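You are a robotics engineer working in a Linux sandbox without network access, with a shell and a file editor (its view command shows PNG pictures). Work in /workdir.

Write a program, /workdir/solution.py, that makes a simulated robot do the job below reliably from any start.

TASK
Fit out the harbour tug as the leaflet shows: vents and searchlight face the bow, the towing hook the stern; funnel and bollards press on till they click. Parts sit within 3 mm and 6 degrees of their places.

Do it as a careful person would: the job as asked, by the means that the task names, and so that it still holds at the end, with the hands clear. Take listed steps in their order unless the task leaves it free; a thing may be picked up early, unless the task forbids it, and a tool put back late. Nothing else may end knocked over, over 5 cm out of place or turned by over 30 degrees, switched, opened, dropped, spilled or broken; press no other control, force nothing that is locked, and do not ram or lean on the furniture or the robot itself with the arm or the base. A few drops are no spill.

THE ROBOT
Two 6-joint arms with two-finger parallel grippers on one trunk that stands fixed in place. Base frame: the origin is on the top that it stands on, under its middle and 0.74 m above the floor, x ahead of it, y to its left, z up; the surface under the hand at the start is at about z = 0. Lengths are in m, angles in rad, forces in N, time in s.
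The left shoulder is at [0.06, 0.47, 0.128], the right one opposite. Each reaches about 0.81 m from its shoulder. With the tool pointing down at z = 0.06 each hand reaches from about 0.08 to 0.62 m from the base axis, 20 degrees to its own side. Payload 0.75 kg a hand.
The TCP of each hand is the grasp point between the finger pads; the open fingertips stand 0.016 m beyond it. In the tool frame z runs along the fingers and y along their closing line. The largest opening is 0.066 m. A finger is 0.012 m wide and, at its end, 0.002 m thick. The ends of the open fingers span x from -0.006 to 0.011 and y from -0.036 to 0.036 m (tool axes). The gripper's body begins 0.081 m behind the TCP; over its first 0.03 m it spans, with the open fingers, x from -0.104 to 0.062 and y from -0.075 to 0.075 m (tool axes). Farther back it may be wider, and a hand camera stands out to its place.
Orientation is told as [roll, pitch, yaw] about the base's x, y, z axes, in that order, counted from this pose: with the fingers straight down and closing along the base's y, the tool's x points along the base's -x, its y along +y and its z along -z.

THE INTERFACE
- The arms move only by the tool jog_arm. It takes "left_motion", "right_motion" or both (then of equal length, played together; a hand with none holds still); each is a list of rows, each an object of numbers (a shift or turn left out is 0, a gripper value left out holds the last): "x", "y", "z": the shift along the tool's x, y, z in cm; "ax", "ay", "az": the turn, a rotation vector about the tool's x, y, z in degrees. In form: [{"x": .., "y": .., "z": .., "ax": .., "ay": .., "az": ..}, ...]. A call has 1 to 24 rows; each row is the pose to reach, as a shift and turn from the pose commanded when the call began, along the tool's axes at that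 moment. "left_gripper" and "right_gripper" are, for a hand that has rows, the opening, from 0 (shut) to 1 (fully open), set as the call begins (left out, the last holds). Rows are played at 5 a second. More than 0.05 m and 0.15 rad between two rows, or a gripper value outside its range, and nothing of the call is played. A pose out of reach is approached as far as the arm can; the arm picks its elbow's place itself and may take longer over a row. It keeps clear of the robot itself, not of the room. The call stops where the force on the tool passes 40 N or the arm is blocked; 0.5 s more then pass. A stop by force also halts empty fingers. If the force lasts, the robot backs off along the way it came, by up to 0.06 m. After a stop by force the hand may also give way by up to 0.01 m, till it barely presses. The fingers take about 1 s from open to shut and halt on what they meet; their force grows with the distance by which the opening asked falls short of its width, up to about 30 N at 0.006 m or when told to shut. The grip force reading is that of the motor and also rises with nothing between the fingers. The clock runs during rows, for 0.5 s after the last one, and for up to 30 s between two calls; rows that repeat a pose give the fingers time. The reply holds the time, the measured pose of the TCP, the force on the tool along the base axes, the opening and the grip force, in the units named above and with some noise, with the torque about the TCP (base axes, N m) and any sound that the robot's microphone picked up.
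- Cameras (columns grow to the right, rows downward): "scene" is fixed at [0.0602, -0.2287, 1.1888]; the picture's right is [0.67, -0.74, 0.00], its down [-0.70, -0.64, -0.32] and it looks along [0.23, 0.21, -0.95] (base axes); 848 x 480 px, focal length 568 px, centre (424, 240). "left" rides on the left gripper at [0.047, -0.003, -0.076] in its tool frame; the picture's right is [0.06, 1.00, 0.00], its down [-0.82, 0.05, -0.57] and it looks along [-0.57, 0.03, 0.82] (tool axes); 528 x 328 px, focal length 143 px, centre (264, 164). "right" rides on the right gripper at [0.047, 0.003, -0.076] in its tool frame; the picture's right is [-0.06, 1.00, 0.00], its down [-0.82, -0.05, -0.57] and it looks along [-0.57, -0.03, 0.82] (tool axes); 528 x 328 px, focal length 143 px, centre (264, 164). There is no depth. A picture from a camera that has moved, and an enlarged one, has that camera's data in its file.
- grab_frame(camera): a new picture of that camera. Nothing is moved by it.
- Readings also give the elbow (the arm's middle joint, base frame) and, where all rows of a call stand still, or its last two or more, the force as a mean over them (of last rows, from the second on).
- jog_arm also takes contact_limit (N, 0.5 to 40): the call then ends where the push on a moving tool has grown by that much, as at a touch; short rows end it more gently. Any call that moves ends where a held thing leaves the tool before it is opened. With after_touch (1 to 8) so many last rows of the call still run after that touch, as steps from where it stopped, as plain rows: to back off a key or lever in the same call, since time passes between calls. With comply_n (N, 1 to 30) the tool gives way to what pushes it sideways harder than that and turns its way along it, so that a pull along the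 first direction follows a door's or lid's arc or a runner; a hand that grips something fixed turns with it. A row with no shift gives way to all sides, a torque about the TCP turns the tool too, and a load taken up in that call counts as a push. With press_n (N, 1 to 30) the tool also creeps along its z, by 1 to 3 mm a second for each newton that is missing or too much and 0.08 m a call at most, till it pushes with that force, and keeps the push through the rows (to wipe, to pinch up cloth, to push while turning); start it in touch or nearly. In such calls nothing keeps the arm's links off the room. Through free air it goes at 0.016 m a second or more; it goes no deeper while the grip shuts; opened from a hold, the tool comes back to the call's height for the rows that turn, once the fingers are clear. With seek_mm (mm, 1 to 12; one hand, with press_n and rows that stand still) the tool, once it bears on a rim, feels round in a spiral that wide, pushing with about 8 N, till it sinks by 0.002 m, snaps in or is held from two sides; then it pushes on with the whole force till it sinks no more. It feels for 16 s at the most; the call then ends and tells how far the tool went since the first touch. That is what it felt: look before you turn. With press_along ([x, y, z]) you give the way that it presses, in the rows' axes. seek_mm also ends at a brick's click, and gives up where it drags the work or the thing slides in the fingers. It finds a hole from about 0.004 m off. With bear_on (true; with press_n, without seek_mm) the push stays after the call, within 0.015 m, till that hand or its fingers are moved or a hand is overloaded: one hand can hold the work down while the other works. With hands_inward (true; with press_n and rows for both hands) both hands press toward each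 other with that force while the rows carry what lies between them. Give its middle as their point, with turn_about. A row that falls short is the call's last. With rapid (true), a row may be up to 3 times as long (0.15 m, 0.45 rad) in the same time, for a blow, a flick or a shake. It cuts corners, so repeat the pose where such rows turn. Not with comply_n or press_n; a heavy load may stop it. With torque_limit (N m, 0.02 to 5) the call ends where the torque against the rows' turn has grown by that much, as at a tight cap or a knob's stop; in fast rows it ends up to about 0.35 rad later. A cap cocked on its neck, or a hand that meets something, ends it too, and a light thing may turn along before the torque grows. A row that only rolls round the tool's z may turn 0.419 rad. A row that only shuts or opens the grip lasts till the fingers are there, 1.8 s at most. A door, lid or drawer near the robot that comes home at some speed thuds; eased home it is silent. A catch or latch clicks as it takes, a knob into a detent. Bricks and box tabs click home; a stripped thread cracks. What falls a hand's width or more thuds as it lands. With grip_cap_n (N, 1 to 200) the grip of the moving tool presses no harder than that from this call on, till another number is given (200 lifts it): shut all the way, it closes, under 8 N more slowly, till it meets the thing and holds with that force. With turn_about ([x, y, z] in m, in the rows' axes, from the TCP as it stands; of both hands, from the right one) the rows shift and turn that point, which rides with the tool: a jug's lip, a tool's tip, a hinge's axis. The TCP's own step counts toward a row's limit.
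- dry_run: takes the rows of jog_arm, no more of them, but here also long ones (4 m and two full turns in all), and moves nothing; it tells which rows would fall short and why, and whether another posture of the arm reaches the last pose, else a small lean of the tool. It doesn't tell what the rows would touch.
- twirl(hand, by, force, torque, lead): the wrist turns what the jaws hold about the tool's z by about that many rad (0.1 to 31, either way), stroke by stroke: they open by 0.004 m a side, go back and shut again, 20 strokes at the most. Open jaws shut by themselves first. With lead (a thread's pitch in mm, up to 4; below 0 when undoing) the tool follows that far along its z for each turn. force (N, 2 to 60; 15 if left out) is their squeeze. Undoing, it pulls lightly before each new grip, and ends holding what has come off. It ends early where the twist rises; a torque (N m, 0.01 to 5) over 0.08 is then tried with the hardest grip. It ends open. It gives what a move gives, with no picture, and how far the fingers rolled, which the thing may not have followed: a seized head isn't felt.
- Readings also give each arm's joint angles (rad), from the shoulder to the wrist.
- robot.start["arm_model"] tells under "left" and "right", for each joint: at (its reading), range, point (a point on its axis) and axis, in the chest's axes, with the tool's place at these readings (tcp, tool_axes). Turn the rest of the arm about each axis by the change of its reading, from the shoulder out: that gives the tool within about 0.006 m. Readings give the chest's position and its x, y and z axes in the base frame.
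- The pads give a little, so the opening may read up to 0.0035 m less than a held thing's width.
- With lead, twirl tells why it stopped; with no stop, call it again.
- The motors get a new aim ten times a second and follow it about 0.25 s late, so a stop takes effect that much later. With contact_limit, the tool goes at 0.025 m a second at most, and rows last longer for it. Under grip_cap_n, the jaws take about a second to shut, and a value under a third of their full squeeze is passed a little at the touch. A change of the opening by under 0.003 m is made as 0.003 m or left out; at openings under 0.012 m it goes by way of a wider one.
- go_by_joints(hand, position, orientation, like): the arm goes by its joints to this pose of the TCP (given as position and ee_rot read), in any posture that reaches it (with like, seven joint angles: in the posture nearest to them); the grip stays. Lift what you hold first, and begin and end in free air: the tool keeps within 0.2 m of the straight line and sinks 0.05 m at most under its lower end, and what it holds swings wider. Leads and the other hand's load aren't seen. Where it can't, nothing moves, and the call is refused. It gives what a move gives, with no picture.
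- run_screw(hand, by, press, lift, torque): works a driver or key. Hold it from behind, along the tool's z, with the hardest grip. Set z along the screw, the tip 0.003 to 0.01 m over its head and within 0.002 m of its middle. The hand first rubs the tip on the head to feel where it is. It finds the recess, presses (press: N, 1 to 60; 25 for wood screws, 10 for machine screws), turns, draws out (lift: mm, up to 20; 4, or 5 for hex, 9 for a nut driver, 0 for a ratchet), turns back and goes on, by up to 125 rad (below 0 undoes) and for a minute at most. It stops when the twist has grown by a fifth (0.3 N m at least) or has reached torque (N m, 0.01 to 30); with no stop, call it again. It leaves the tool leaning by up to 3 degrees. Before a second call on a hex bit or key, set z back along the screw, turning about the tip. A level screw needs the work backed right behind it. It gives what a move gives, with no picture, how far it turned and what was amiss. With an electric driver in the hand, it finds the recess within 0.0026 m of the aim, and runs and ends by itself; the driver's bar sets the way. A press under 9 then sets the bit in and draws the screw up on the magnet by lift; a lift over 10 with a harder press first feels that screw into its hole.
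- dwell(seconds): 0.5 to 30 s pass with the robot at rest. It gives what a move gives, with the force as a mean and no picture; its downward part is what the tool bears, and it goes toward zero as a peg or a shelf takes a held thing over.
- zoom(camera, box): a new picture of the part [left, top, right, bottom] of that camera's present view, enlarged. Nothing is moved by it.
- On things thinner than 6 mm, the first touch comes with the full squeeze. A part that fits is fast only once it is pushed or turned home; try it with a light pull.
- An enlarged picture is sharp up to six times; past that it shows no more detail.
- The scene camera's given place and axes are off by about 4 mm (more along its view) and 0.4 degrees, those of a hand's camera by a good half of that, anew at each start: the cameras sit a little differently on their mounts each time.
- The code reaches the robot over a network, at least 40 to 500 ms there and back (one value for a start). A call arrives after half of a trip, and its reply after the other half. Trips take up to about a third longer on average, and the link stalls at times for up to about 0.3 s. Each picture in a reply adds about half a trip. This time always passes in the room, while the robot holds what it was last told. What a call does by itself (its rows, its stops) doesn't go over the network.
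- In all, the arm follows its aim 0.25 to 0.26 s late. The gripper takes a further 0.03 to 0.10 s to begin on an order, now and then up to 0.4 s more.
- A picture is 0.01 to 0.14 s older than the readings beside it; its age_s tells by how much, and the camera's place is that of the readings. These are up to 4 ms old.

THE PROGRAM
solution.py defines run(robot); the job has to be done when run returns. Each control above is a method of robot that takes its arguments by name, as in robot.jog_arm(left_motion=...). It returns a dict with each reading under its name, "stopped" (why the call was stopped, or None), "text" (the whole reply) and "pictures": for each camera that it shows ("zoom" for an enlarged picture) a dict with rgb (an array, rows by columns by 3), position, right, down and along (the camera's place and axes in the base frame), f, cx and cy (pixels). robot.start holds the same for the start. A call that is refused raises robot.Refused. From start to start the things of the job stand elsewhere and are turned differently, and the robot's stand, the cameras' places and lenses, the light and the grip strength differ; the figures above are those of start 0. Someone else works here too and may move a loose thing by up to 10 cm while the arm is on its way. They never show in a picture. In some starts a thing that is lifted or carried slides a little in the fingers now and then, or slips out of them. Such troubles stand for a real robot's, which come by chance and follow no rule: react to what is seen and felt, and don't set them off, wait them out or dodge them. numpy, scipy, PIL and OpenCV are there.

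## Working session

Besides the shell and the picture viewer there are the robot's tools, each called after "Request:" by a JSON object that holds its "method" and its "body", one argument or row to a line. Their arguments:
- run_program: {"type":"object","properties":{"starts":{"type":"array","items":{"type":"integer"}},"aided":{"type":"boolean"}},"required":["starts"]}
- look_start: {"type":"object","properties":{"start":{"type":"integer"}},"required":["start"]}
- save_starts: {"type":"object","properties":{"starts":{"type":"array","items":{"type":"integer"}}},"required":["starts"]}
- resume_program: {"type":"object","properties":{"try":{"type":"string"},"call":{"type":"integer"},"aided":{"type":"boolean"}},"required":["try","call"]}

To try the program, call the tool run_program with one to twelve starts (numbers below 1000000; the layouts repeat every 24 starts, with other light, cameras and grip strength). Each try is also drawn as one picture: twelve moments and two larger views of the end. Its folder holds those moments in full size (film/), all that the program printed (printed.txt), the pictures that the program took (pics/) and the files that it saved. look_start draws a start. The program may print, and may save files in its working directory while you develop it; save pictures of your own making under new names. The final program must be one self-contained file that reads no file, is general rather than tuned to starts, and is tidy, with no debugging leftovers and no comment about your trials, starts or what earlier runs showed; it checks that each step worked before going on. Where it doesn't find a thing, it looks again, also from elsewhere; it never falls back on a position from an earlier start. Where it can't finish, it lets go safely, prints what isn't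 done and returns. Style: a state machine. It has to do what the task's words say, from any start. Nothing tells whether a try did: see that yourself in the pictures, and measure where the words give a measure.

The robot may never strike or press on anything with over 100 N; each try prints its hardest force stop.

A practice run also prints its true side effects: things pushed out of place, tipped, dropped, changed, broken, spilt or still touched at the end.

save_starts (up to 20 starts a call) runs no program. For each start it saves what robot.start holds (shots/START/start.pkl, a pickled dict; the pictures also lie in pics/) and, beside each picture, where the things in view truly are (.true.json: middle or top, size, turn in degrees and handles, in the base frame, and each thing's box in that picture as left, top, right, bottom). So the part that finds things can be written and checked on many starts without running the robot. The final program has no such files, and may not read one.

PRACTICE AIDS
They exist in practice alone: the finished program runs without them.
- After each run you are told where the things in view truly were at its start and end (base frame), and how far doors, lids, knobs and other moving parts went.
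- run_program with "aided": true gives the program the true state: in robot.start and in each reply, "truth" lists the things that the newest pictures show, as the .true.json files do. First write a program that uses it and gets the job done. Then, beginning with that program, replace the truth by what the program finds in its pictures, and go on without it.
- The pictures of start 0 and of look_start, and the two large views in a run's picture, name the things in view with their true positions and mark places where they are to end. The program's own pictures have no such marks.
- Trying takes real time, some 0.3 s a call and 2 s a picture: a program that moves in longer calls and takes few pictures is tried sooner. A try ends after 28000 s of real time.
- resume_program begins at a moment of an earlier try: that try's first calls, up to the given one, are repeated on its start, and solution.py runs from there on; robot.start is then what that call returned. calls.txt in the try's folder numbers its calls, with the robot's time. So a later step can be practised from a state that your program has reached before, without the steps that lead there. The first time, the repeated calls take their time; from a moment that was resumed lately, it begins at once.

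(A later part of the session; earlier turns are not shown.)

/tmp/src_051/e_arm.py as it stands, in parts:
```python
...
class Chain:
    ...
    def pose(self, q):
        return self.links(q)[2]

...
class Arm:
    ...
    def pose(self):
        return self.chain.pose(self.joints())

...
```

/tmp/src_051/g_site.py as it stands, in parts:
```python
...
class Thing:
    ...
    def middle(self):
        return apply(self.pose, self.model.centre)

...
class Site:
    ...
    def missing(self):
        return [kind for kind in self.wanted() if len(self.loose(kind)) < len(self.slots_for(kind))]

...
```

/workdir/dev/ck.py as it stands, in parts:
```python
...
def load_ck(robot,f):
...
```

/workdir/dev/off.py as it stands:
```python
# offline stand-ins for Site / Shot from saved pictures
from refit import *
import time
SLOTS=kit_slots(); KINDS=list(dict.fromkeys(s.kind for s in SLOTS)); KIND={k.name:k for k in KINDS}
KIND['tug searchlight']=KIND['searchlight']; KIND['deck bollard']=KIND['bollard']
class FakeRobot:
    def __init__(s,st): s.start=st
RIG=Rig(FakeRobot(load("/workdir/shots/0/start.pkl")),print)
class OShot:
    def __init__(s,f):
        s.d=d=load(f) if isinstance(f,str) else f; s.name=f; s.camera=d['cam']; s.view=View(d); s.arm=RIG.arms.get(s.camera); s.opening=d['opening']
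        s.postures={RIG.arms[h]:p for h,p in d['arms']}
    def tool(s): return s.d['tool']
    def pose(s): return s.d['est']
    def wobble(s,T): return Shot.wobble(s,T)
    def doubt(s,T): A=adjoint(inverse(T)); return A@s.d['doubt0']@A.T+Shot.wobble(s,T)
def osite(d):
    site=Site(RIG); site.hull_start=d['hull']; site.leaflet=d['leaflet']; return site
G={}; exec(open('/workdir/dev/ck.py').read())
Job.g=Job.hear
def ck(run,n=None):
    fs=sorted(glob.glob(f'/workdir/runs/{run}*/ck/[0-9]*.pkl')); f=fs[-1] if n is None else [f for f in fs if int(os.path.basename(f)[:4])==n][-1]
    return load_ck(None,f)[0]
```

```bash
cd /workdir && cat src/g_site.py; ls runs/051_start3205 runs/051_start3205/ck | head -50; tail -40 runs/051_start3205/log.txt | cut -c1-220
```

```text
# ---------------------------------------------------------------- what stands where


def hand_points():
    """Points on the hand with shut fingers, the room that each needs, and the finger (+1, -1) that it rides on."""
    sets = [(np.r_[solid.skin(15 * MM)[0], solid.corners], 6 * MM, 0) for solid in HAND_BODY]
    for k, solid in enumerate(finger_solids(0.0)):
        pitch, room = ((3.2, 0.0), (6.0, 1.0), (11.0, 3.0))[k % 3]
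        rim = np.linspace(solid.rings[0], np.roll(solid.rings[0], 1, 0), 4).reshape(-1, 3)
        sets.append((np.r_[solid.skin(pitch * MM)[0], rim], room * MM, 1 if k < 3 else -1))
    return [np.concatenate(column) for column in zip(*[
        (points, np.full(len(points), room), np.full(len(points), side)) for points, room, side in sets])]


HAND_POINTS, HAND_ROOM, HAND_SIDES = hand_points()
HAND_CORNERS = np.concatenate([solid.corners for solid in HAND_BODY[:3]])
HAND_MARKS = np.unique(cKDTree(HAND_POINTS).query(
    [share * corner + (1 - share) * other for solid in HAND_BODY[:3] + finger_solids(0.0)
     for corner, other in zip(*solid.rings) for share in (0, 0.5, 1)])[1])


def hand_at(opening):
    return HAND_POINTS + np.outer(HAND_SIDES * opening, [0, 0.5, 0])


def arm_solids(arm, q, opening):
    places, axes, tool = arm.chain.links(q)
    placed = [(solid, tool) for solid in HAND_BODY + finger_solids(opening)]
    for start, end in (places[1:3], places[2:4]):
        along = unit(end - start)
        placed.append((LINK, frame(start, np.c_[np.cross(axes[1], along), axes[1], along])))
    return placed


def off_the_feet(points):
    """How far points are from the zones round the arms' feet into which the robot doesn't take its hands."""
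    radial = np.hypot(points[:, 0] - 0.06, np.abs(points[:, 1]) - 0.47) - 0.105
    return np.hypot(np.maximum(radial, 0), np.maximum(points[:, 2] - 0.075, 0)) - 0.014


def carried(poses, points):
    """Points of a moving frame at each of its poses, in one list."""
    return (points @ np.swapaxes(poses[:, :3, :3], 1, 2) + poses[:, None, :3, 3]).reshape(-1, 3)


class Thing:
    """A part of the kit; its pose is in the base frame, and cov is the doubt about it in its own."""

    def __init__(self, kind, pose, cov):
        self.kind, self.model, self.pose, self.cov = kind, kind.model, pose, cov
        self.slot, self.holder, self.grip = None, None, None
        self.sure, self.shown, self.eyes = False, 1.0, []
        self.moves, self.vetted = 0, False
        self.votes = np.zeros(len(kind.facings))

    def face_as_seen(self):
        """Turns the pose to the facing for which the pictures have given most votes."""
        best = self.votes.argmax()
        self.pose, self.votes = self.pose @ self.kind.facings[best], np.roll(self.votes, -best)

    def raise_to_table(self):
        """Lifts a pose that the error of a picture has sunk into the table."""
        self.pose = shifted(self.pose, max(-apply(self.pose, self.model.points)[:, 2].min(), 0) * UP)

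    def wants_a_look(self):
        return not self.sure and len(self.eyes) < 3

    def fallen(self):
        return abs(self.pose[2, 2] - self.kind.usual[0][2, 2]) > 0.2

    def aboard(self):
        return self.middle()[2] > self.model.size.max() / 2 + 0.02

    def middle(self):
        return apply(self.pose, self.model.centre)

    def corners(self):
        return apply(self.pose, self.model.box)

    def skin(self):
        return apply(self.pose, self.model.points[::5])


class Site:
    """All that is known to stand on the table."""

    def __init__(self, rig):
        self.rig, self.things, self.greys = rig, [], {}
        self.hull_start = self.leaflet = None
        self.standing, self.slots, self.unseen = standing_things(), kit_slots(), np.zeros((0, 3))

    def loose(self, kind=None):
        return [thing for thing in self.things if not thing.slot and not thing.holder and kind in (None, thing.kind)]

    def slots_for(self, kind):
        return [slot for slot in self.slots if slot.kind is kind and not slot.thing]

    def wanted(self):
        """The kinds of part that are still to be fitted."""
        return list(dict.fromkeys(slot.kind for slot in self.slots if not slot.thing))

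    def missing(self):
        return [kind for kind in self.wanted() if len(self.loose(kind)) < len(self.slots_for(kind))]

    def occupied(self, fit, but=()):
        """Whether a fitted part would stand inside something known."""
        model = fit.kind.model
        return (Cover(self.solids(but)).distance(apply(fit.pose, model.points - 2 * MM * model.normals), MM) < -MM).mean() > 0.2

    def add(self, thing):
        """Lists a part; if that makes too many, in place of one that was only glimpsed or is listed hard by."""
        stale = [old for old in self.loose(thing.kind) if old.shown < 0.6 or np.linalg.norm(old.middle() - thing.middle()) < 0.03]
        if stale and thing.kind not in self.missing():
            self.things.remove(min(stale, key=lambda old: old.shown))
        self.things.append(thing)

    def drop_doubles(self, keep):
        """Strikes off the older entry of a part that is listed twice, unless it is one to keep."""
        for thing in self.loose():
            gaps = [np.linalg.norm(other.middle() - thing.middle()) for other in self.loose(thing.kind) if other is not thing]
            if thing not in keep and min(gaps, default=1.0) < 0.7 * thing.model.size.min():
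                self.things.remove(thing)

    def place_of(self, slot):
        bearer = slot.bearer
        ground = self.hull() if not bearer else bearer.thing.pose if bearer.thing else self.place_of(bearer)
        return ground @ slot.place

    def home_of(self, slot):
        """Where a slot would be if no joint under it had any play."""
        return (self.home_of(slot.bearer) if slot.bearer else self.hull()) @ slot.place

    def fit_into(self, slot, thing):
        thing.slot, slot.thing, thing.holder, thing.eyes = slot, thing, None, []
        thing.pose, thing.cov = self.place_of(slot), level_doubt(self.place_of(slot), 0.45, 0.3, 0.3, 0.6)

    def hull(self):
        return self.hull_start @ from_twist(self.rig.errors.of("hull"))

    def solids(self, but=(), until=None):
        """Everything that stands about, except the things or models named, or will once a slot's turn has come."""
        placed = list(self.standing)
        for slot in self.slots[:self.slots.index(until) if until else 0]:
            if not slot.thing:
                placed += slot.kind.model.placed(self.place_of(slot))
        if self.hull_start is not None and HULL not in but:
            placed += HULL.placed(self.hull())
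        if self.leaflet is not None and LEAFLET not in but:
            placed += LEAFLET.placed(self.leaflet)
        for thing in self.things:
            if thing not in but and not thing.holder:
                placed += thing.model.placed(thing.pose)
        return placed

    def blockers(self, shot, but=()):
        """What may block the sight in a picture, except the things or models named."""
        blockers = self.solids(but)
        for arm, posture in shot.postures.items():
            blockers += arm_solids(arm, *posture)
        if shot.arm:
            tool, load = shot.tool(), shot.arm.load
            blockers += [(solid, tool) for solid in finger_solids(shot.opening)]
            if load and load not in but:
                blockers += load.model.placed(tool @ load.grip)
        return blockers

    def view(self, shot, but=()):
        return shot.view.put(shot.pose(), self.blockers(shot, but))

    def find_hull(self, shot):
        """Looks for the planked deck all over the table."""
        view = self.view(shot, [HULL])
        x, y = np.meshgrid(np.arange(0, 0.7, 0.004), np.arange(-0.5, 0.5, 0.004), indexing="ij")
        at = view.project(np.stack([x, y, np.full_like(x, DECK * MM)], -1)).astype(np.float32)
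        plan = cv2.remap(view.image, at, None, cv2.INTER_LINEAR) + 1
        tint = np.log(plan / np.median(plan[plan.min(2) > 2], 0))
        warm = ((tint[..., 0] - tint[..., 2] > 0.35) & (tint[..., 0] > 0)).astype(np.uint8)
        _, labels, stats, _ = cv2.connectedComponentsWithStats(cv2.morphologyEx(warm, cv2.MORPH_OPEN, np.ones((3, 3))))
        fits = []
        for label in np.argsort(-stats[1:, cv2.CC_STAT_AREA])[:3] + 1:
            patch = np.c_[x[labels == label], y[labels == label]]
            keel = np.linalg.eigh(np.cov(patch.T))[1][:, 1]
            fits += [locate(HULL, view, frame([*patch.mean(0), 0], rot_z(heading(way))),
                            spread([15, 15, 1], [0.1, 0.1, 4]), 3) for way in (keel, -keel)]
        best = max(fits, key=lambda fit: fit.support, default=None)
        if best and best.support > 0.55:
            self.hull_start = frame([*best.pose[:2, 3], 0], rot_z(heading(best.pose[:3, 0])))
            self.learn_from_hull(shot)
        return self.hull_start is not None

    def find_leaflet(self, shot):
        view = self.view(shot, [LEAFLET])
        fits = []
        for x in np.arange(0.45, 0.7, 0.06):
            for y in np.arange(-0.3, 0.31, 0.1):
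                for yaw in (-0.2, 0.0, 0.2):
                    T = frame([x, y, 0], rot_z(yaw))
                    fits += guesses(LEAFLET, view, T, spread([15, 24, 0.1], [0.01, 0.01, 2.6]), 1500, 1)[0]
        fits = [locate(LEAFLET, view, T, spread([10, 10, 3], [0.3, 0.5, 1.5]), 3, 1500)
                for _, T in sorted(fits, key=lambda found: -found[0])[:8]]
        best = max(fits, key=lambda fit: fit.support * min(fit.count, 150) ** 0.5, default=None)
        if best and best.support > 0.6:
            self.leaflet = frame([*best.pose[:2, 3], 0], rot_z(heading(best.pose[:3, 0])))

    def fitted(self):
        return [slot for slot in self.slots if slot.thing]

    def doubt_fitted(self):
        """Calls for another look at the fitted parts that stand free, since one may have been touched."""
        for slot in self.fitted():
            slot.reviewed &= slot.step < 3 or any(other.bearer is slot for other in self.fitted())

    def learn_from_hull(self, shot):
        """Corrects the estimate of the robot's errors by where a picture shows the hull, and gives that pose."""
        errors, T = self.rig.errors, self.hull()
        reach = shot.reach(T)
        reach[:, Errors.BLOCKS["hull"]] = np.eye(6)
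        doubt = reach @ errors.cov @ reach.T + shot.wobble(T)
        fit = locate(HULL, self.view(shot, [HULL]), T, doubt)
        if fit.support > 0.55 and fit.count > 60:
            shown = inverse(shot.pose()) @ fit.pose
            errors.learn(reach, doubt, to_twist(inverse(T) @ fit.pose), fit.cov)
            for thing in self.things:
                if thing.slot:
                    thing.pose = self.hull() @ inverse(T) @ thing.pose
            return shot.pose() @ shown
        return None

    def learn_from_fingers(self, shot):
        """Corrects the estimate of a camera's mount by where its picture shows the fingers."""
        errors, T = self.rig.errors, shot.tool()
        reach = np.zeros((6, len(errors.values)))
        reach[:, Errors.BLOCKS[shot.camera]][:, -6:] = -adjoint(shot.arm.lens())
        doubt = reach @ errors.cov @ reach.T + spread(0.3, 0.1)
        fit = locate(finger_model(shot.opening), shot.view.put(shot.pose()), T, doubt)
        if fit.support > 0.5:
            errors.learn(reach, doubt, to_twist(inverse(T) @ fit.pose), fit.cov)
        return fit


class Room:
    """Tells how much room an arm has among the things that stand about; a load is a model with its grip."""

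    def __init__(self, solids):
        self.cover = Cover(solids, with_berths=True)

    def for_points(self, points, most=0.02, floor=True):
        distance = self.cover.distance(points, most)
        return np.minimum(distance, points[:, 2] + 1.2 * MM) if floor else distance

    def for_hand(self, tools, opening, most=0.012, floor=True):
        """The least room for the hand at each of the tool's poses."""
        points, shape = carried(tools, hand_at(opening)), (len(tools), len(HAND_ROOM))
        room = self.for_points(points, most + HAND_ROOM.max(), floor).reshape(shape) - HAND_ROOM
        return np.minimum(room, off_the_feet(points).reshape(shape)).min(1, initial=most)

    def roughly_for_hand(self, tools, openings):
        """The same from a few points on the hand only, with an opening for each pose."""
        points = carried(tools, HAND_POINTS[HAND_MARKS]).reshape(len(tools), len(HAND_MARKS), 3)
        points += np.outer(openings / 2, HAND_SIDES[HAND_MARKS])[..., None] * tools[:, None, :3, 1]
        points, shape = points.reshape(-1, 3), points.shape[:2]
        room = self.for_points(points, 0.012).reshape(shape) - HAND_ROOM[HAND_MARKS]
        return np.minimum(room, off_the_feet(points).reshape(shape)).min(1)

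    def for_load(self, poses, model, most=0.012, floor=True):
        return self.for_points(carried(poses, model.points[::3]), most, floor).reshape(len(poses), -1).min(1)

    def for_links(self, arm, path, most=0.012):
        """The least room that the forearm and the upper arm have, and that they leave the hand, at each posture."""
        places, _, tools = arm.chain.links(path)
        upper, fore = np.linspace(places[:, 1], places[:, 2], 11), np.linspace(places[:, 2], places[:, 3], 11)
        points = np.r_[upper[6:], fore]
        room = self.for_points(points.reshape(-1, 3), most + 0.04).reshape(len(points), -1).min(0) - 0.04
        hand = carried(tools, HAND_CORNERS).reshape(len(path), -1, 1, 3)
        for link, radius in ((upper, 0.045), (fore[:-1], 0.028)):
            room = np.minimum(room, np.linalg.norm(hand - link.swapaxes(0, 1)[:, None], axis=-1).min((1, 2)) - radius)
        return room

    def along(self, arm, path, opening, load=None, most=0.012):
        """The least room for the arm and its load at each posture."""
        tools = arm.chain.pose(path)
        room = np.minimum(self.for_hand(tools, opening, most), self.for_links(arm, path, most))
        return np.minimum(room, self.for_load(tools @ load[1], load[0], most)) if load else room


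class Router:
    """Finds ways for an arm that keep the wanted room, or gain it on leaving the postures at their ends."""

    def __init__(self, room, arm, ends, opening, load, wanted):
        self.room, self.arm, self.ends, self.hand, self.wanted = room, arm, np.array(ends), (opening, load, wanted), wanted
        self.rooms, self.places = room.along(arm, self.ends, *self.hand), arm.chain.pose(self.ends)[:, :3, 3]

    def leg(self, a, b):
        """Joint angles along the direct way between two postures, or None if it isn't free."""
        path = np.linspace(a, b, int(np.abs(b - a) @ [25, 25, 18, 9, 9, 5]) + 2)
        away = np.linalg.norm(self.arm.chain.pose(path)[:, None, :3, 3] - self.places, axis=2)
        needed = np.minimum((self.rooms + 10 * self.wanted * away).min(1), self.wanted) - 2 * MM
        return path if a is b or (self.room.along(self.arm, path, *self.hand) > needed).all() else None

    def ways_up(self, q, height):
        for drawn_in in (0.0, None, 0.7):
            path = self.leg(q, self.arm.chain.raised(q, height, drawn_in))
            if path is not None:
                yield path

    def route(self):
        """Joint angles of a way that arches over what lies between the two ends, or None."""
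        start, end = self.ends
        if np.linalg.norm(self.places[0, :2] - self.places[1, :2]) < 0.08 and self.leg(start, end) is not None:
            return self.leg(start, end)[1:]
        for height in (0.13, 0.17, 0.21, 0.25, 0.3, 0.36):
            for up, down in itertools.product(self.ways_up(start, height), self.ways_up(end, height)):
                across = self.leg(up[-1], down[-1])
                if across is not None:
                    return np.r_[up[1:], across[1:], down[-2::-1]]
        return None
runs/051_start3205:
calls.txt
ck
d
events.txt
film
film.png
log.txt
moves.pkl
pics
printed.txt
solution.py

runs/051_start3205/ck:
0026_survey.pkl
0175_choose.pkl
0184_align.pkl
0186_align.pkl
0195_verify.pkl
0197_choose.pkl
0207_align.pkl
0217_verify.pkl
0219_choose.pkl
0228_align.pkl
0240_verify.pkl
0242_choose.pkl
0251_align.pkl
0262_verify.pkl
0264_choose.pkl
0265_verify.pkl
0267_choose.pkl
0268_verify.pkl
0270_choose.pkl
0270_verify.pkl
0272_choose.pkl
0272_verify.pkl
0274_choose.pkl
start.pkl
 356.4    #171 seated True radio receiver sup0.90 n206 tint0.88 sh1.00 s117 [ 0.2 -0.5  0.1 -0.2  0.1  0.2] v [-274.]
 356.4 choose @264
 356.4 review @264
 361.5 verify @265
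 361.5    #172 hull surprise [-0.1 -0.   0.5  0.  -0.1 -0.1] rest [-0.1 -0.   0.3  0.  -0.  -0.1]
 361.5    ground [-0.   0.   0.3  0.  -0.  -0.1]
 361.5    #173 seated True drive motor sup0.73 n537 tint0.49 sh1.00 s158 [ 0.1 -0.6  0.6  0.   1.1  0.1] v [-545.]
 361.5 choose @267
 361.5 review @267
 364.3 verify @268
 364.3    #174 hull surprise [ 0.1  0.3  0.6  0.2 -0.  -0.1] rest [ 0.1  0.2  0.4  0.1 -0.  -0.1]
 364.3    ground [ 0.1  0.5  0.4  0.1 -0.  -0.1]
 364.3    #175 seated True ballast weight sup0.71 n226 tint0.38 sh1.00 s31 [-0.3 -0.1 -0.2  0.1  1.4  0.6] v [-196.]
 364.3 choose @270
 364.3 review @270
 364.3 verify @270
 364.3    #176 hull surprise [ 0.1  0.2  0.4  0.1 -0.  -0.1] rest [ 0.   0.2  0.3  0.1 -0.  -0.1]
 364.3    ground [ 0.   0.3  0.3  0.1 -0.  -0.1]
 364.3    #177 seated True battery pack sup0.80 n189 tint0.23 sh1.00 s48 [-0.4  0.4 -0.4  0.7 -0.1  0.3] v [-318.]
 364.3 choose @272
 364.3 review @272
 364.3 verify @272
 364.3    #178 hull surprise [ 0.   0.1  0.3  0.1 -0.  -0.1] rest [ 0.   0.1  0.3  0.1  0.  -0. ]
 364.3    ground [-0.   0.3  0.2  0.1  0.  -0. ]
 364.3    #179 seated True radio receiver sup0.72 n217 tint0.44 sh1.00 s57 [ 0.   0.2 -0.9  1.   0.1 -0.5] v [-325.]
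 364.3 choose @274
 364.3 plan_move @274
 364.3 Traceback (most recent call last):
  File "solution.py", line 3294, in run
    try: state=step(job,state)
               ~~~~^^^^^^^^^^^
  File "solution.py", line 3275, in step
    return state()
  File "solution.py", line 2903, in plan_move
    move = forestall(site, thing)
  File "solution.py", line 2381, in forestall
    gone = [other for other in site.loose() if site.slots_for(other.kind)[-1].step < slot.step] + [thing]
                                               ~~~~~~~~~~~~~~~~~~~~~~~~~~^^^^
IndexError: list index out of range
```

```bash
cd /workdir && cat src/i_find.py; cat dev/w11.py | head -20
```

```text
# ---------------------------------------------------------------- finding parts in pictures

WORK_AREA = np.array([[-0.065, -0.56], [0.68, 0.56]])
DECK_POINTS = np.array([[x, y, DECK + 1] for x in range(-180, 180, 6) for y in range(-48, 49, 6)
                        if (abs(y) < 30 if abs(x) > 100 else abs(y) > 33)]) * MM


def on_table(points):
    return ((points[..., :2] > WORK_AREA[0]) & (points[..., :2] < WORK_AREA[1])).all(-1)


def level_doubt(T, shift, height, tilt, turn):
    """The covariance of a pose from deviations (mm, degrees) along and about the base's axes."""
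    carry = adjoint(frame(axes=T[:3, :3].T))
    return carry @ spread([shift, shift, height], [tilt, tilt, turn]) @ carry.T


def swept(points, shifts):
    """The x, y and z of the points after each of the shifts."""
    return np.float32(points.T.copy())[:, None] + np.float32(shifts.T.copy())[:, :, None]


class Spot:
    """A place where a picture shows something unknown: a convex outline at the height of a low part."""

    def __init__(self, outline):
        self.outline, self.middle = outline, (outline.min(0) + outline.max(0)) / 2
        self.radius = np.linalg.norm(outline - self.middle, axis=1).max()


class Search:
    """Tells parts from the bare table in one picture; but names the known things that are to be looked for too."""

    level, ground, doubt = 0.0, (0, 0, -0.1), (2, 0.3, 0.3, 6)

    def __init__(self, site, shot, but=()):
        self.site, self.shot, self.but, self.likenesses = site, shot, list(but), {}
        self.refresh()
        tint = np.log((self.view.image + 10) / (self.grey() + 10))
        self.tint = np.stack([tint[..., 0] - tint[..., 1], tint[..., 2] - tint[..., 1], tint.mean(2)])
        self.bare = np.maximum(self.likeness(self.ground), 0.3)

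    def grey(self):
        """The table's colour in this picture, or in the camera's last one that showed enough of it."""
        enough = self.free.mean() > 0.1
        if enough or self.shot.camera not in self.site.greys:
            pixels = self.view.image[(self.free > 0) | (not enough)][::7]
            dull = np.ptp(pixels, axis=1) / (pixels.mean(1) + 1)
            self.site.greys[self.shot.camera] = np.median(pixels[dull <= np.percentile(dull, 55)], 0)
        return self.site.greys[self.shot.camera]

    def shows_ground(self, points):
        free = (np.abs(points[..., :2] - WORK_AREA.mean(0)) < np.ptp(WORK_AREA, axis=0) / 2 + 0.03).all(-1)
        free[free] = ~self.view.blockers.hides(points[free], self.view.pose[:3, 3], 2 * MM)
        return free

    def refresh(self):
        """Works out anew where the picture shows the ground, as far as the known things go."""
        self.view = self.site.view(self.shot, self.but)
        pixels = np.stack(np.meshgrid(*[np.arange(1.5, size, 4) for size in self.view.shape]), -1)
        free = self.shows_ground(self.view.on_level(pixels, self.level))
        self.free = cv2.resize(free.astype(np.uint8), tuple(self.view.shape), interpolation=cv2.INTER_NEAREST)

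    def likeness(self, colour):
        if colour not in self.likenesses:
            (red, blue, light), depth = self.tint, float(np.hypot(*colour[:2]))
            share = np.clip((red * colour[0] + blue * colour[1]) / (depth ** 2 + 1e-6), 0.55, 1.2)
            off = ((red - share * colour[0]) ** 2 + (blue - share * colour[1]) ** 2) / (0.06 + 0.1 * depth) ** 2
            light = np.maximum(light, colour[2]) if colour == COLOURS["black"] else light
            self.likenesses[colour] = np.exp(-0.5 * (off + (light - colour[2]) ** 2 / (0.4 + 0.4 * min(depth, 0.5)) ** 2))
        return self.likenesses[colour]

    def hints(self, names):
        """For each colour, how much more each pixel is like it than like the ground."""
        return np.array([self.likeness(COLOURS[name]) - self.bare for name in names])

    def scale(self, point):
        """Pixels to the metre at a point."""
        return self.view.f / max((point - self.view.pose[:3, 3]) @ self.view.pose[:3, 2], 0.03)

    def spots(self):
        """The places on the table where there are edges or colours that nothing known accounts for."""
        sharp = self.view.edge_field(1).max(0) > 50
        odd = (np.hypot(self.tint[0], self.tint[1]) > 0.25) | (self.tint[2] > 0.35)
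        marks = (sharp | odd) * cv2.erode(self.free, np.ones((3, 3)))
        _, labels, stats, _ = cv2.connectedComponentsWithStats(cv2.morphologyEx(marks, cv2.MORPH_CLOSE, np.ones((5, 5))))
        spots = []
        for label in np.nonzero(stats[1:, cv2.CC_STAT_AREA] > 12)[0] + 1:
            pixels = cv2.convexHull(np.argwhere(labels == label)[:, ::-1].astype(np.float32))[:, 0]
            spot = Spot(self.view.on_level(pixels, 0.012))
            if on_table(spot.middle) and min(cv2.minAreaRect(pixels)[1]) > 4 * MM * self.scale(spot.middle):
                spot.marks = stats[label, cv2.CC_STAT_AREA] / self.scale(spot.middle) ** 2
                spots.append(spot)
        return sorted(spots, key=lambda spot: -spot.marks)

    def spot_of(self, thing):
        corners = thing.corners()
        corners[:, 2] = np.minimum(corners[:, 2], 0.05)
        return Spot(self.view.on_level(self.view.project(corners), 0.012))

    def judge(self, kind, fit):
        """Adds to a fit how well the colours agree, how much of the part shows, and what it explains in all."""
        eye = apply(inverse(fit.pose), self.view.pose[:3, 3])
        points, colours = kind.model.surface(eye)
        points = apply(fit.pose, points)
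        seen = self.view.sees(points)
        length = fit.count * 3.0 / self.scale(fit.pose[:3, 3]) / MM
        fit.kind, fit.shown, fit.traced, fit.tinted, fit.score = kind, seen.mean(), (fit.support - 0.3) * length, 0.0, 0.0
        if seen.any():
            names, which = np.unique(colours[seen], return_inverse=True)
            local = apply(inverse(self.view.pose), points[seen]).T
            fit.tinted = self.view.look_up(np.array([self.likeness(COLOURS[name]) for name in names]), which, local).mean()
            hint = self.view.look_up(self.hints(names), which, local).mean()
            fit.score = (fit.support - 0.35 + 0.6 * hint) * length
        return fit

    def confirm(self, kind, T, cov):
        """Fits a part near a pose."""
        return self.judge(kind, locate(kind.model, self.view, T, cov + self.shot.doubt(T), 3.0, 1500))

    def vote(self, thing, T, cov):
        """Adds how well the picture bears out each facing of a part that stands at about a pose."""
        if len(thing.votes) > 1 and T[2, 2] > 0.95:
            thing.votes += [self.confirm(thing.kind, T @ facing, cov).score for facing in thing.kind.facings]

    def guesses(self, kind, rest, spot):
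        """The likeliest poses of a part that lies in a certain way at a spot."""
        view, model, scale = self.view, kind.model, self.scale(spot.middle)
        radius = np.linalg.norm(apply(rest, model.points)[:, :2], axis=1).max()
        step = max(radius / 9, 1.3 / scale, spot.radius / 25, 1.3 * MM)
        span = np.arange(0, spot.radius + 0.6 * radius, step)
        shifts = np.stack(np.meshgrid(*[np.r_[-span[:0:-1], span]] * 2, [0.0]), -1).reshape(-1, 3)
        centre = view.on_level(view.project(spot.middle), self.level + min(apply(rest, model.centre)[2], 0.025))
        centre[2] = self.level
        period = 2 * np.pi / (kind.turns if abs(rest[2, 2]) > 0.99 else 1)
        names = sorted(set(model.colours) - {""})
        layers = self.hints(names) * self.free
        into_view = inverse(view.pose)
        shifts = shifts @ view.pose[:3, :3]

        def colour_scores(layers, T, shifts, most):
            points, colours = model.surface(apply(inverse(T), view.pose[:3, 3]))
            some = slice(None, None, len(points) // most + 1)
            places = swept(apply(into_view @ T, points[some]), shifts)
            return view.look_up(layers, np.searchsorted(names, colours[some]), places).mean(1)

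        inside = cv2.fillConvexPoly(np.zeros_like(self.free), cv2.convexHull(np.int32(view.project(spot.outline))), 1)
        likely = (layers + self.bare) * (inside & self.free)
        rough = np.max([colour_scores(likely, frame(centre, rot_z(yaw)) @ rest, shifts, 25)
                        for yaw in np.arange(0, period, np.pi / 4)], 0)
        if rough.max() < 0.15:
            return []
        shifts = shifts[np.argsort(-rough)[:250]]
        first = shifts[:30].mean(0)
        centre, shifts = centre + view.pose[:3, :3] @ first, shifts - first
        blur = 2 * int(0.8 * step * scale + 0.5) + 1
        field = (view.edge_field(blur) - 35) * (self.free > 0)
        found = []
        for yaw in np.arange(0, period - 1e-6, period / np.ceil(period / min(1.8 * step / radius, 0.27))):
            T = frame(centre, rot_z(yaw)) @ rest
            trace = view.outline(model, T, max(3.0, radius * scale / 9), blocked=False)
            edges = view.look_up(field, trace.directions(), swept(apply(trace.local, trace.points), shifts))
            scores = edges @ trace.shares() / 100 + 0.6 * colour_scores(layers, T, shifts, 50)
            found.append((scores.max(), yaw, shifted(T, view.pose[:3, :3] @ shifts[scores.argmax()])))
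        peaks = [entry for before, entry, after in zip(found[-1:] + found, found, found[1:] + found[:1])
                 if entry[0] >= max(before[0], after[0], 0.05)]
        return [(score, T) for score, _, T in peaks]

    def recognise(self, kinds, spot, any_way=False):
        """The fits of parts at a spot, the best first."""
        fits = []
        for kind in kinds:
            found = [entry for rest in (kind.rests if any_way else kind.usual) for entry in self.guesses(kind, rest, spot)]
            found.sort(key=lambda entry: -entry[0])
            fits += [self.confirm(kind, T, level_doubt(T, *self.doubt)) for score, T in found[:4] if score > 0.6 * found[0][0]]
        return sorted(fits, key=lambda fit: -fit.score)


class DeckSearch(Search):
    """Looks for parts that lie, maybe tilted, at about a level: on the deck, or on what some steps have fitted."""

    ground, doubt = (0.185, -0.36, 0.0), (2, 5, 8, 8)

    def __init__(self, site, shot, level, steps):
        self.level, self.steps = level, steps
        super().__init__(site, shot)

    def grey(self):
        points = apply(self.site.hull(), DECK_POINTS)
        column, row = np.int32(self.view.project(points[self.view.sees(points, 0.0)]) + 0.5).T
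        if len(row) < 15:
            return self.site.greys[self.shot.camera]
        return (np.median(self.view.image[row, column], 0) + 10) / [1.37, 1.137, 0.793] - 10

    def shows_ground(self, points):
        floors = [HULL] + [slot.thing for slot in self.site.fitted() if slot.step < 4 or slot.step in self.steps]
        free = (np.abs(apply(inverse(self.site.hull()), points) - HULL.centre) < HULL.size / 2 + 0.015)[..., :2].all(-1)
        free[free] = ~Cover(self.site.blockers(self.shot, floors)).hides(points[free], self.view.pose[:3, 3], MM)
        return free

    def spots(self):
        """Squares that cover the level, as far as the picture shows it."""
        square = np.array([[-1, -1, 0], [1, -1, 0], [1, 1, 0], [-1, 1, 0]]) * 0.03
        spots = [Spot(apply(self.site.hull(), square + [x, y, self.level + 0.012]))
                 for x in np.arange(-0.192, 0.22, 0.05) for y in (-0.045, 0.0, 0.045)]
        if self.steps:
            tops = Cover([entry for slot in self.site.fitted() if slot.step in self.steps
                          for entry in slot.kind.model.placed(slot.thing.pose)])
            spots = [spot for spot in spots if tops.distance(spot.middle[None], 1.0) < 0.035]
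        return [spot for spot in spots if self.view.frames(spot.middle[None], 20).all()]

    def settled(self, fit):
        """The fit's pose, moved along the line of sight till the part rests on something; None if it can't."""
        model = fit.kind.model
        shifts = np.outer(np.arange(-15, 15, 0.5) * MM, unit(apply(fit.pose, model.centre) - self.view.pose[:3, 3]))
        free = Room(self.site.solids()).for_load(frames(fit.pose[:3, 3] + shifts, fit.pose[:3, :3]), model) > -MM
        return shifted(fit.pose, shifts[free][-1]) if free.any() and not free[-1] else None


def alike(kind, A, B):
    """Whether two poses of a part are much the same, but for its equal turns."""
    turn = min(gap(A, B @ equal)[1] for equal in kind.equals)
    return turn < 0.5 and np.linalg.norm(apply(A, kind.model.centre) - apply(B, kind.model.centre)) < 0.4 * kind.model.size.max()


def plain(fit):
    return fit.support > 0.55 and fit.tinted > 0.25 and fit.shown > 0.6


def likely(fit):
    return fit.support > 0.5 and fit.tinted > (0.25 if fit.support < 0.75 else 0.12) and fit.score > 20


def borne_out(fit):
    """Whether a fit bears out a part that was known to be there."""
    return likely(fit) or fit.support > 0.62 and fit.traced > 25


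def take_stock(site, shot, any_way=False, keep=()):
    """Brings the list of loose parts, but for those to keep, in line with a picture; one that seems gone gets a last look."""
    search, doubted = Search(site, shot), []
    for thing in site.loose():
        if thing not in keep and search.view.frames(thing.skin()).mean() > 0.95:
            search.view = site.view(shot, [thing])
            fit = search.confirm(thing.kind, thing.pose, thing.cov)
            if thing.sure and borne_out(fit):
                if shot.arm and plain(fit):
                    thing.pose = fit.pose
            elif fit.shown > min(thing.shown, 0.6):
                site.things.remove(thing)
                doubted.append(thing)
    tried = []
    while True:
        search.refresh()
        spots = [search.spot_of(thing) for thing in doubted]
        spots = [spot for spot in search.spots() + spots if search.view.frames(spot.middle[None], 25).all()
                 and all(np.linalg.norm(spot.middle - middle) > 0.006 for middle in tried)]
        if not spots or len(tried) > 12:
            break
        tried.append(spots[0].middle)
        fits = search.recognise(site.wanted(), spots[0], any_way or any(thing.fallen() for thing in doubted))
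        fits = [fit for fit in fits if likely(fit) and not site.occupied(fit)]
        if fits and (plain(fits[0]) or fits[0].kind in site.missing()):
            best = fits[0]
            rivals = [fit.score for fit in fits if fit.kind is not best.kind or not alike(best.kind, fit.pose, best.pose)]
            thing = Thing(best.kind, best.pose, level_doubt(best.pose, 2, 0.5, 0.4, 3))
            former = [old for old in doubted if old.kind is best.kind and np.linalg.norm(old.middle() - thing.middle()) < 0.04]
            doubted = [old for old in doubted if old not in former]
            thing.shown, thing.eyes = best.shown, sum((old.eyes for old in former), [])
            thing.sure = bool(shot.arm) and plain(best) and max(rivals, default=0) < 0.86 * best.score
            if thing.sure:
                search.vote(thing, thing.pose, thing.cov)
                thing.face_as_seen()
            unmoved = [old for old in former if old.sure and np.linalg.norm(old.middle() - thing.middle()) < 4 * MM]
            site.add(unmoved[0] if unmoved and not thing.sure else thing)
    for old in doubted:
        if (old.sure or not old.eyes) and old.kind in site.missing() and not site.occupied(old):
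            old.sure, old.shown, old.eyes = False, 0.5, []
            site.things.append(old)
    site.drop_doubles(keep)


def take_stock_aboard(site, shot):
    """Lists the missing parts that a picture shows lying on the hull, its hatches or its wheelhouse."""
    fits = []
    for level, steps in ((DECK * MM - 0.004, ()), (0.103, (3,)), (0.147, (7, 8))):
        search = DeckSearch(site, shot, level, steps)
        fits += [(fit, search) for spot in search.spots() for fit in search.recognise(site.missing(), spot, True) if plain(fit)]
    for fit, search in sorted(fits, key=lambda found: -found[0].score):
        pose = search.settled(fit) if likely(fit) and fit.kind in site.missing() and not site.occupied(fit) else None
        if pose is not None:
            thing = Thing(fit.kind, pose, level_doubt(pose, 2, 1.5, 4, 4))
            thing.sure = True
            site.add(thing)


def look_again(site, shot, thing):
    """Corrects the pose of a part, and of those beside it, by a close picture; tells whether it may still be there."""
    search, kind = Search(site, shot, [thing]), thing.kind
    best = search.confirm(kind, thing.pose, thing.cov)
    if not thing.aboard():
        for fit in search.recognise([kind], search.spot_of(thing), thing.fallen()):
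            if fit.score > (1.05 if alike(kind, fit.pose, thing.pose) else 1.2) * best.score and not site.occupied(fit, [thing]):
                best = fit
    if not borne_out(best) or thing.aboard() and best.support < 0.58:
        return best.shown < 0.45
    thing.votes *= alike(kind, best.pose, thing.pose)
    thing.pose = min(best.pose @ kind.equals, key=lambda pose: gap(pose, thing.pose)[1])
    search.vote(thing, thing.pose, thing.cov)
    if thing.votes.argmax():
        thing.face_as_seen()
        thing.pose = search.confirm(kind, thing.pose, thing.cov).pose
    take_stock(site, shot, keep=[thing])
    return True


def scan(site, camera, any_way=False):
    """Looks over the table with one camera, and more closely at whatever is unknown or unsure."""
    rig = site.rig
    wide = Search(site, rig.shoot(camera))
    eye, framed = wide.view.pose[:3, 3], []
    clear = wide.view.sees(site.unseen, 0.012, 20) & (np.linalg.norm(site.unseen - eye, axis=1) < wide.view.f / 380)
    site.unseen = site.unseen[~clear]
    spots = [spot for spot in wide.spots() if site.missing() and wide.scale(spot.middle) > 300]
    if camera in rig.arms:
        spots += [wide.spot_of(thing) for thing in site.loose() if not thing.sure and unit(eye - thing.middle())[2] > 0.8
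                  and site.view(wide.shot, [thing]).sees(thing.skin()).mean() > 0.5]
    for spot in spots:
        if not any(view.frames(spot.outline, 25).all() for view in framed):
            shot = rig.shoot(camera, np.r_[spot.outline, spot.outline + 0.015 * UP], 0.025, 6.0)
            take_stock(site, shot, any_way)
            framed.append(shot.sight())


def table_points(site):
    """Points all over the bare table, a little above it."""
    steps = [np.arange(low + 0.02, high - 0.04, 0.02) for low, high in WORK_AREA.T]
    grid = np.stack(np.meshgrid(*steps, [0.01]), -1).reshape(-1, 3)
    if site.leaflet is not None:
        local = apply(inverse(site.leaflet), grid)
        grid = grid[(local[:, 0] < 0) | (np.abs(local[:, 1]) > 0.21)]
    return grid[Cover(site.solids()).distance(grid, 0.02) > 0.008]


def deck_stations(site, point, reach):
    """Points round each of the stretches of the deck that lie within reach of a point, the nearest first."""
    corners = np.array([[x, y, z] for x in (-0.07, 0, 0.07) for y in (-0.06, 0, 0.06) for z in (0.085, 0.11)])
    stations = [apply(site.hull(), corners + [x, 0, 0]) for x in (-0.155, -0.05, 0.055, 0.16)]
    distances = [np.linalg.norm((points.mean(0) - point)[:2]) for points in stations]
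    return [stations[k] for k in np.argsort(distances) if distances[k] < reach]


def look_at(site, points, distance, but=(), earlier=(), slant=0.0):
    """Takes a hand's camera to a good view of the points, at about a slant and unlike earlier ones; tells the arm."""
    middle, cover = (points.min(0) + points.max(0)) / 2, Cover(site.solids(but))
    ways = [rot_z(turn + lean) @ rot_y(lean) @ UP for lean in (0.1, 0.35, 0.6, 0.85) for turn in np.arange(6) * np.pi / 3]
    merits = [(~cover.hides(points, middle + distance * way)).mean() - 0.3 * (1 + 4 * slant) * (np.arccos(way[2]) - slant) ** 2
              - 0.5 * sum(unit(eye - middle) @ way > 0.93 for eye in earlier) for way in ways]
    for k in np.argsort(merits)[::-1]:
        choices = [(effort(arm.joints(), posture) + 8 * np.linalg.norm(middle - arm.chain.base[:3, 3]), arm, posture)
                   for arm in site.rig.arms.values() if not arm.load
                   for posture in viewpoints(site, arm, middle + distance * ways[k], middle)[:1]]
        for _, arm, posture in sorted(choices, key=lambda choice: choice[0]):
            if route(site, arm, posture, FULL_OPENING) is not None:
                travel(site, arm, posture, FULL_OPENING)
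                return arm
    return None
from w6 import *
for f in ('050_start3009/ck/0197_choose','050_start3009/ck/0201_choose','049_start3061/ck/0296_choose','049_start3109/ck/0271_choose')+tuple(x[14:-4] for r,n in (('050_start3033',222),('050_start3046',221)) for x in [ [y for y in sorted(glob.glob(f'/workdir/runs/{r}/ck/*_choose.pkl')) if int(os.path.basename(y)[:4])<n][-1]]):
    job=load_ck(None,f'/workdir/runs/{f}.pkl')[0]
    t0=time.time(); s=job.choose(); s2=s()
    print(f,s.__name__,s2.__name__,descr(job.move),round(time.time()-t0,1))
```

```bash
cd /workdir && cat > dev/x1.py <<'E'
import sys
from w6 import *
job=load_ck(None,sys.argv[1])[0]
for t in job.site.things:
    print(t.kind.name, np.round(t.middle()*1000), 'up',round(t.pose[2,2],2),'slot',bool(t.slot),'sure',t.sure,'shown',round(t.shown,2),len(t.eyes))
print('missing',[k.name for k in job.site.missing()])
E
python3 dev/x1.py runs/051_start3205/ck/0274_choose.pkl; python3 dev/x1.py runs/051_start3205/ck/0175_choose.pkl
```

```text
radio receiver [ 373. -213.   75.] up 1.0 slot True sure True shown 1.0 1
deckhouse [ 425. -504.   27.] up 1.0 slot False sure True shown 1.0 0
anchor winch [ 180. -386.   14.] up 1.0 slot False sure True shown 1.0 1
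bollard [ 234. -156.    7.] up 0.0 slot False sure True shown 1.0 0
cowl vent [ 171. -148.   21.] up 1.0 slot False sure True shown 1.0 0
bollard [200.   1.   7.] up 0.0 slot False sure True shown 1.0 0
searchlight [ 190. -213.   13.] up 1.0 slot False sure True shown 1.0 2
drive motor [373. -71.  78.] up 1.0 slot True sure True shown 1.0 1
wheelhouse [  50. -162.   20.] up 1.0 slot False sure True shown 1.0 1
ballast weight [ 373. -112.   75.] up 1.0 slot True sure True shown 0.89 1
funnel [288.   8.  16.] up -0.0 slot False sure True shown 1.0 1
lifeboat [484.  45.  13.] up 1.0 slot False sure True shown 0.77 0
ballast weight [543. 510.  15.] up 1.0 slot False sure True shown 1.0 0
ballast weight [530. 541.  11.] up 1.0 slot False sure True shown 0.92 0
engine casing [126. 118.  23.] up 1.0 slot False sure True shown 1.0 1
cowl vent [325. 265.  21.] up 1.0 slot False sure True shown 1.0 1
towing post [523.  93.  15.] up 1.0 slot False sure True shown 1.0 1
bollard [ 403. -356.    7.] up -0.0 slot False sure True shown 0.78 0
wheelhouse roof [ 526. -283.   10.] up 1.0 slot False sure True shown 1.0 0
battery pack [ 372. -171.   77.] up 1.0 slot True sure True shown 1.0 1
mast [ 537. -404.   66.] up 1.0 slot False sure True shown 1.0 1
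bollard [450. -30.   7.] up -0.01 slot False sure True shown 1.0 1
missing []
radio receiver [ 278. -524.   10.] up 1.0 slot False sure True shown 1.0 1
deckhouse [ 425. -504.   27.] up 1.0 slot False sure True shown 1.0 0
anchor winch [ 180. -386.   14.] up 1.0 slot False sure True shown 1.0 1
bollard [ 234. -156.    5.] up 0.0 slot False sure True shown 1.0 0
cowl vent [ 171. -148.   18.] up 1.0 slot False sure True shown 1.0 0
bollard [204.   0.   7.] up 0.0 slot False sure True shown 1.0 0
searchlight [ 190. -213.   12.] up 1.0 slot False sure True shown 1.0 2
drive motor [232.  74.  14.] up 1.0 slot False sure True shown 1.0 0
wheelhouse [  50. -162.   16.] up 1.0 slot False sure True shown 1.0 1
ballast weight [  37. -266.    7.] up 1.0 slot False sure True shown 0.89 0
funnel [288.   8.  14.] up -0.0 slot False sure True shown 1.0 1
lifeboat [484.  45.  13.] up 1.0 slot False sure True shown 0.77 0
ballast weight [543. 510.  15.] up 1.0 slot False sure True shown 1.0 0
ballast weight [530. 541.  11.] up 1.0 slot False sure True shown 0.92 0
engine casing [126. 118.  20.] up 1.0 slot False sure True shown 1.0 1
cowl vent [325. 265.  21.] up 1.0 slot False sure True shown 1.0 1
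towing post [523.  93.  15.] up 1.0 slot False sure True shown 1.0 1
bollard [ 403. -356.    7.] up -0.0 slot False sure True shown 0.78 0
wheelhouse roof [ 526. -283.   10.] up 1.0 slot False sure True shown 1.0 0
battery pack [ 495. -201.   14.] up 1.0 slot False sure True shown 1.0 1
mast [ 537. -404.   66.] up 1.0 slot False sure True shown 1.0 1
bollard [450. -30.   4.] up -0.01 slot False sure True shown 1.0 1
missing []
```

```bash
cd /workdir && grep -n -i "ballast" runs/051_start3205/log.txt | cut -c1-230 | head -20; sed -n 1,30p dev/show.py; grep -n "def standing_things" -A22 src/d_things.py src/d_with_kit.py
```

```text
18:  50.6    #18 found ballast weight [  37. -261.   11.] up1.0 sh1.00 False
33:  50.6    #26 found ballast weight [  37. -261.   11.] up1.0 sh1.00 False
57: 121.1    #73 found ballast weight [  37. -265.    9.] up1.0 sh0.89 True
62: 148.7    #90 found ballast weight [543. 510.  15.] up1.0 sh1.00 True
63: 148.7    #90 found ballast weight [530. 541.  11.] up1.0 sh0.92 True
64: 148.7    #91 found ballast weight [569. 486.  13.] up1.0 sh1.00 True
115: 251.8 approach @197 ballast weight right w26 [1d o14 c0.0 sk0|0d o14 c0.0] seat [  37. -266.   11.]
116: 262.8    #154 confirm ballast weight sup0.69 n147 tint0.91 sh1.00 s55 [ 2.4  1.  -1.1 -0.  -0.2 -0.4]
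121: 272.1    grasp True ballast weight w 25.4 of 26.0
135: 282.4    TRY ballast weight True 1 [-0.1  0.3 -0.2  0.9  0.3  0.2] rise 0.2 lean 1
142: 288.8    #159 seated True ballast weight sup0.86 n182 tint0.75 sh1.00 s87 [ 0.2 -0.4 -0.7 -0.4 -0.1  0.2] v [-142.]
217: 364.3    #175 seated True ballast weight sup0.71 n226 tint0.38 sh1.00 s31 [-0.3 -0.1 -0.2  0.1  1.4  0.6] v [-196.]
# show.py run n n n ... [-o]: pictures with overlay of believed things
from off import *
run=sys.argv[1]; ims=[]; W=int(os.environ.get('W',528))
for n in sys.argv[2:]:
    f=glob.glob(f'runs/{run}*/d/{int(n):03d}_*.pkl')[0]; d=load(f); v=View(d,d['est'])
    items=[(KIND[t[0]].model,t[1] if t[4] is None else d['tool']@t[4]) for t in d['things'] if t[5] and (t[4] is None or d['tool'] is not None)] if os.environ.get('O') else []
    im=overlay(v,items,1,6) if items else v.rgb[...,::-1].copy()
    cv2.putText(im,os.path.basename(f)[:-4],(3,14),0,.5,(0,255,255),1); ims.append(im)
sheet(ims,'t1.png',min(len(ims),int(os.environ.get('C',3))),W)
src/d_things.py:205:def standing_things():
src/d_things.py-206-    """The camera's pole and the arms' feet, in the base frame."""
src/d_things.py-207-    pole = frame([0, 0, 0.09], rot_y(-17 * DEG))
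src/d_things.py-208-    solids = [turned([(0, 104), (45, 104)], sides=12), turned([(45, 100), (100, 84)], sides=8),
src/d_things.py-209-              turned([(0, 52), (700, 52)], sides=8, place=pole)]
src/d_things.py-210-    for y in (470, -470):
src/d_things.py-211-        solids += [turned([(0, 212), (12, 212)], x=60, y=y, sides=12), turned([(12, 136), (85, 136)], x=60, y=y, sides=12),
src/d_things.py-212-                   turned([(85, 112), (165, 112)], x=60, y=y, sides=12), block(150, 124, 0, 65, x=-50, y=y)]
src/d_things.py-213-    return [(solid, np.eye(4)) for solid in solids]
src/d_things.py-214-
src/d_things.py-215-
src/d_things.py-216-HULL, LEAFLET = hull_model(), leaflet_model()
src/d_things.py-217-HAND_BODY = [block(54, 152, -112, -81, x=1.5), block(86, 52, -150, -88, x=-63), block(44, 32, -105, -69, x=42),
src/d_things.py-218-             block(62, 72, -230, -112)]
src/d_things.py-219-LINK = block(76, 84, -35, 335)
```

```bash
cd /workdir && python3 dev/show.py 051_start3205 89 90 91; sed -n 55,75p runs/051_start3205/log.txt | cut -c1-200
```

```text
 121.1    #71 found drive motor [230.  73.  12.] up1.0 sh1.00 True
 121.1    #73 found wheelhouse [  51. -166.   17.] up1.0 sh1.00 True
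 121.1    #73 found ballast weight [  37. -265.    9.] up1.0 sh0.89 True
 121.1 inspect @92
 130.3    #87 found funnel [288.   8.  14.] up-0.0 sh1.00 True
 130.3    #88 found lifeboat [477.  40.  11.] up1.0 sh0.77 True
 130.3 inspect @107
 148.7    #90 found ballast weight [543. 510.  15.] up1.0 sh1.00 True
 148.7    #90 found ballast weight [530. 541.  11.] up1.0 sh0.92 True
 148.7    #91 found ballast weight [569. 486.  13.] up1.0 sh1.00 True
 148.7    #100 found engine casing [130. 121.  22.] up1.0 sh1.00 True
 148.7 inspect @121
 161.7    #107 found cowl vent [325. 265.  21.] up1.0 sh1.00 True
 161.7 inspect @129
 170.3    #119 found towing post [523.  93.  15.] up1.0 sh1.00 True
 170.3 inspect @142
 189.3    #127 found bollard [ 400. -356.    8.] up0.0 sh0.78 True
 189.3    #132 found wheelhouse roof [ 522. -283.   10.] up1.0 sh1.00 True
 189.3    #133 found battery pack [ 491. -202.   13.] up1.0 sh1.00 True
 189.3 inspect @159
 203.4    #135 found bollard [411.  44.   8.] up-0.0 sh0.18 False
```

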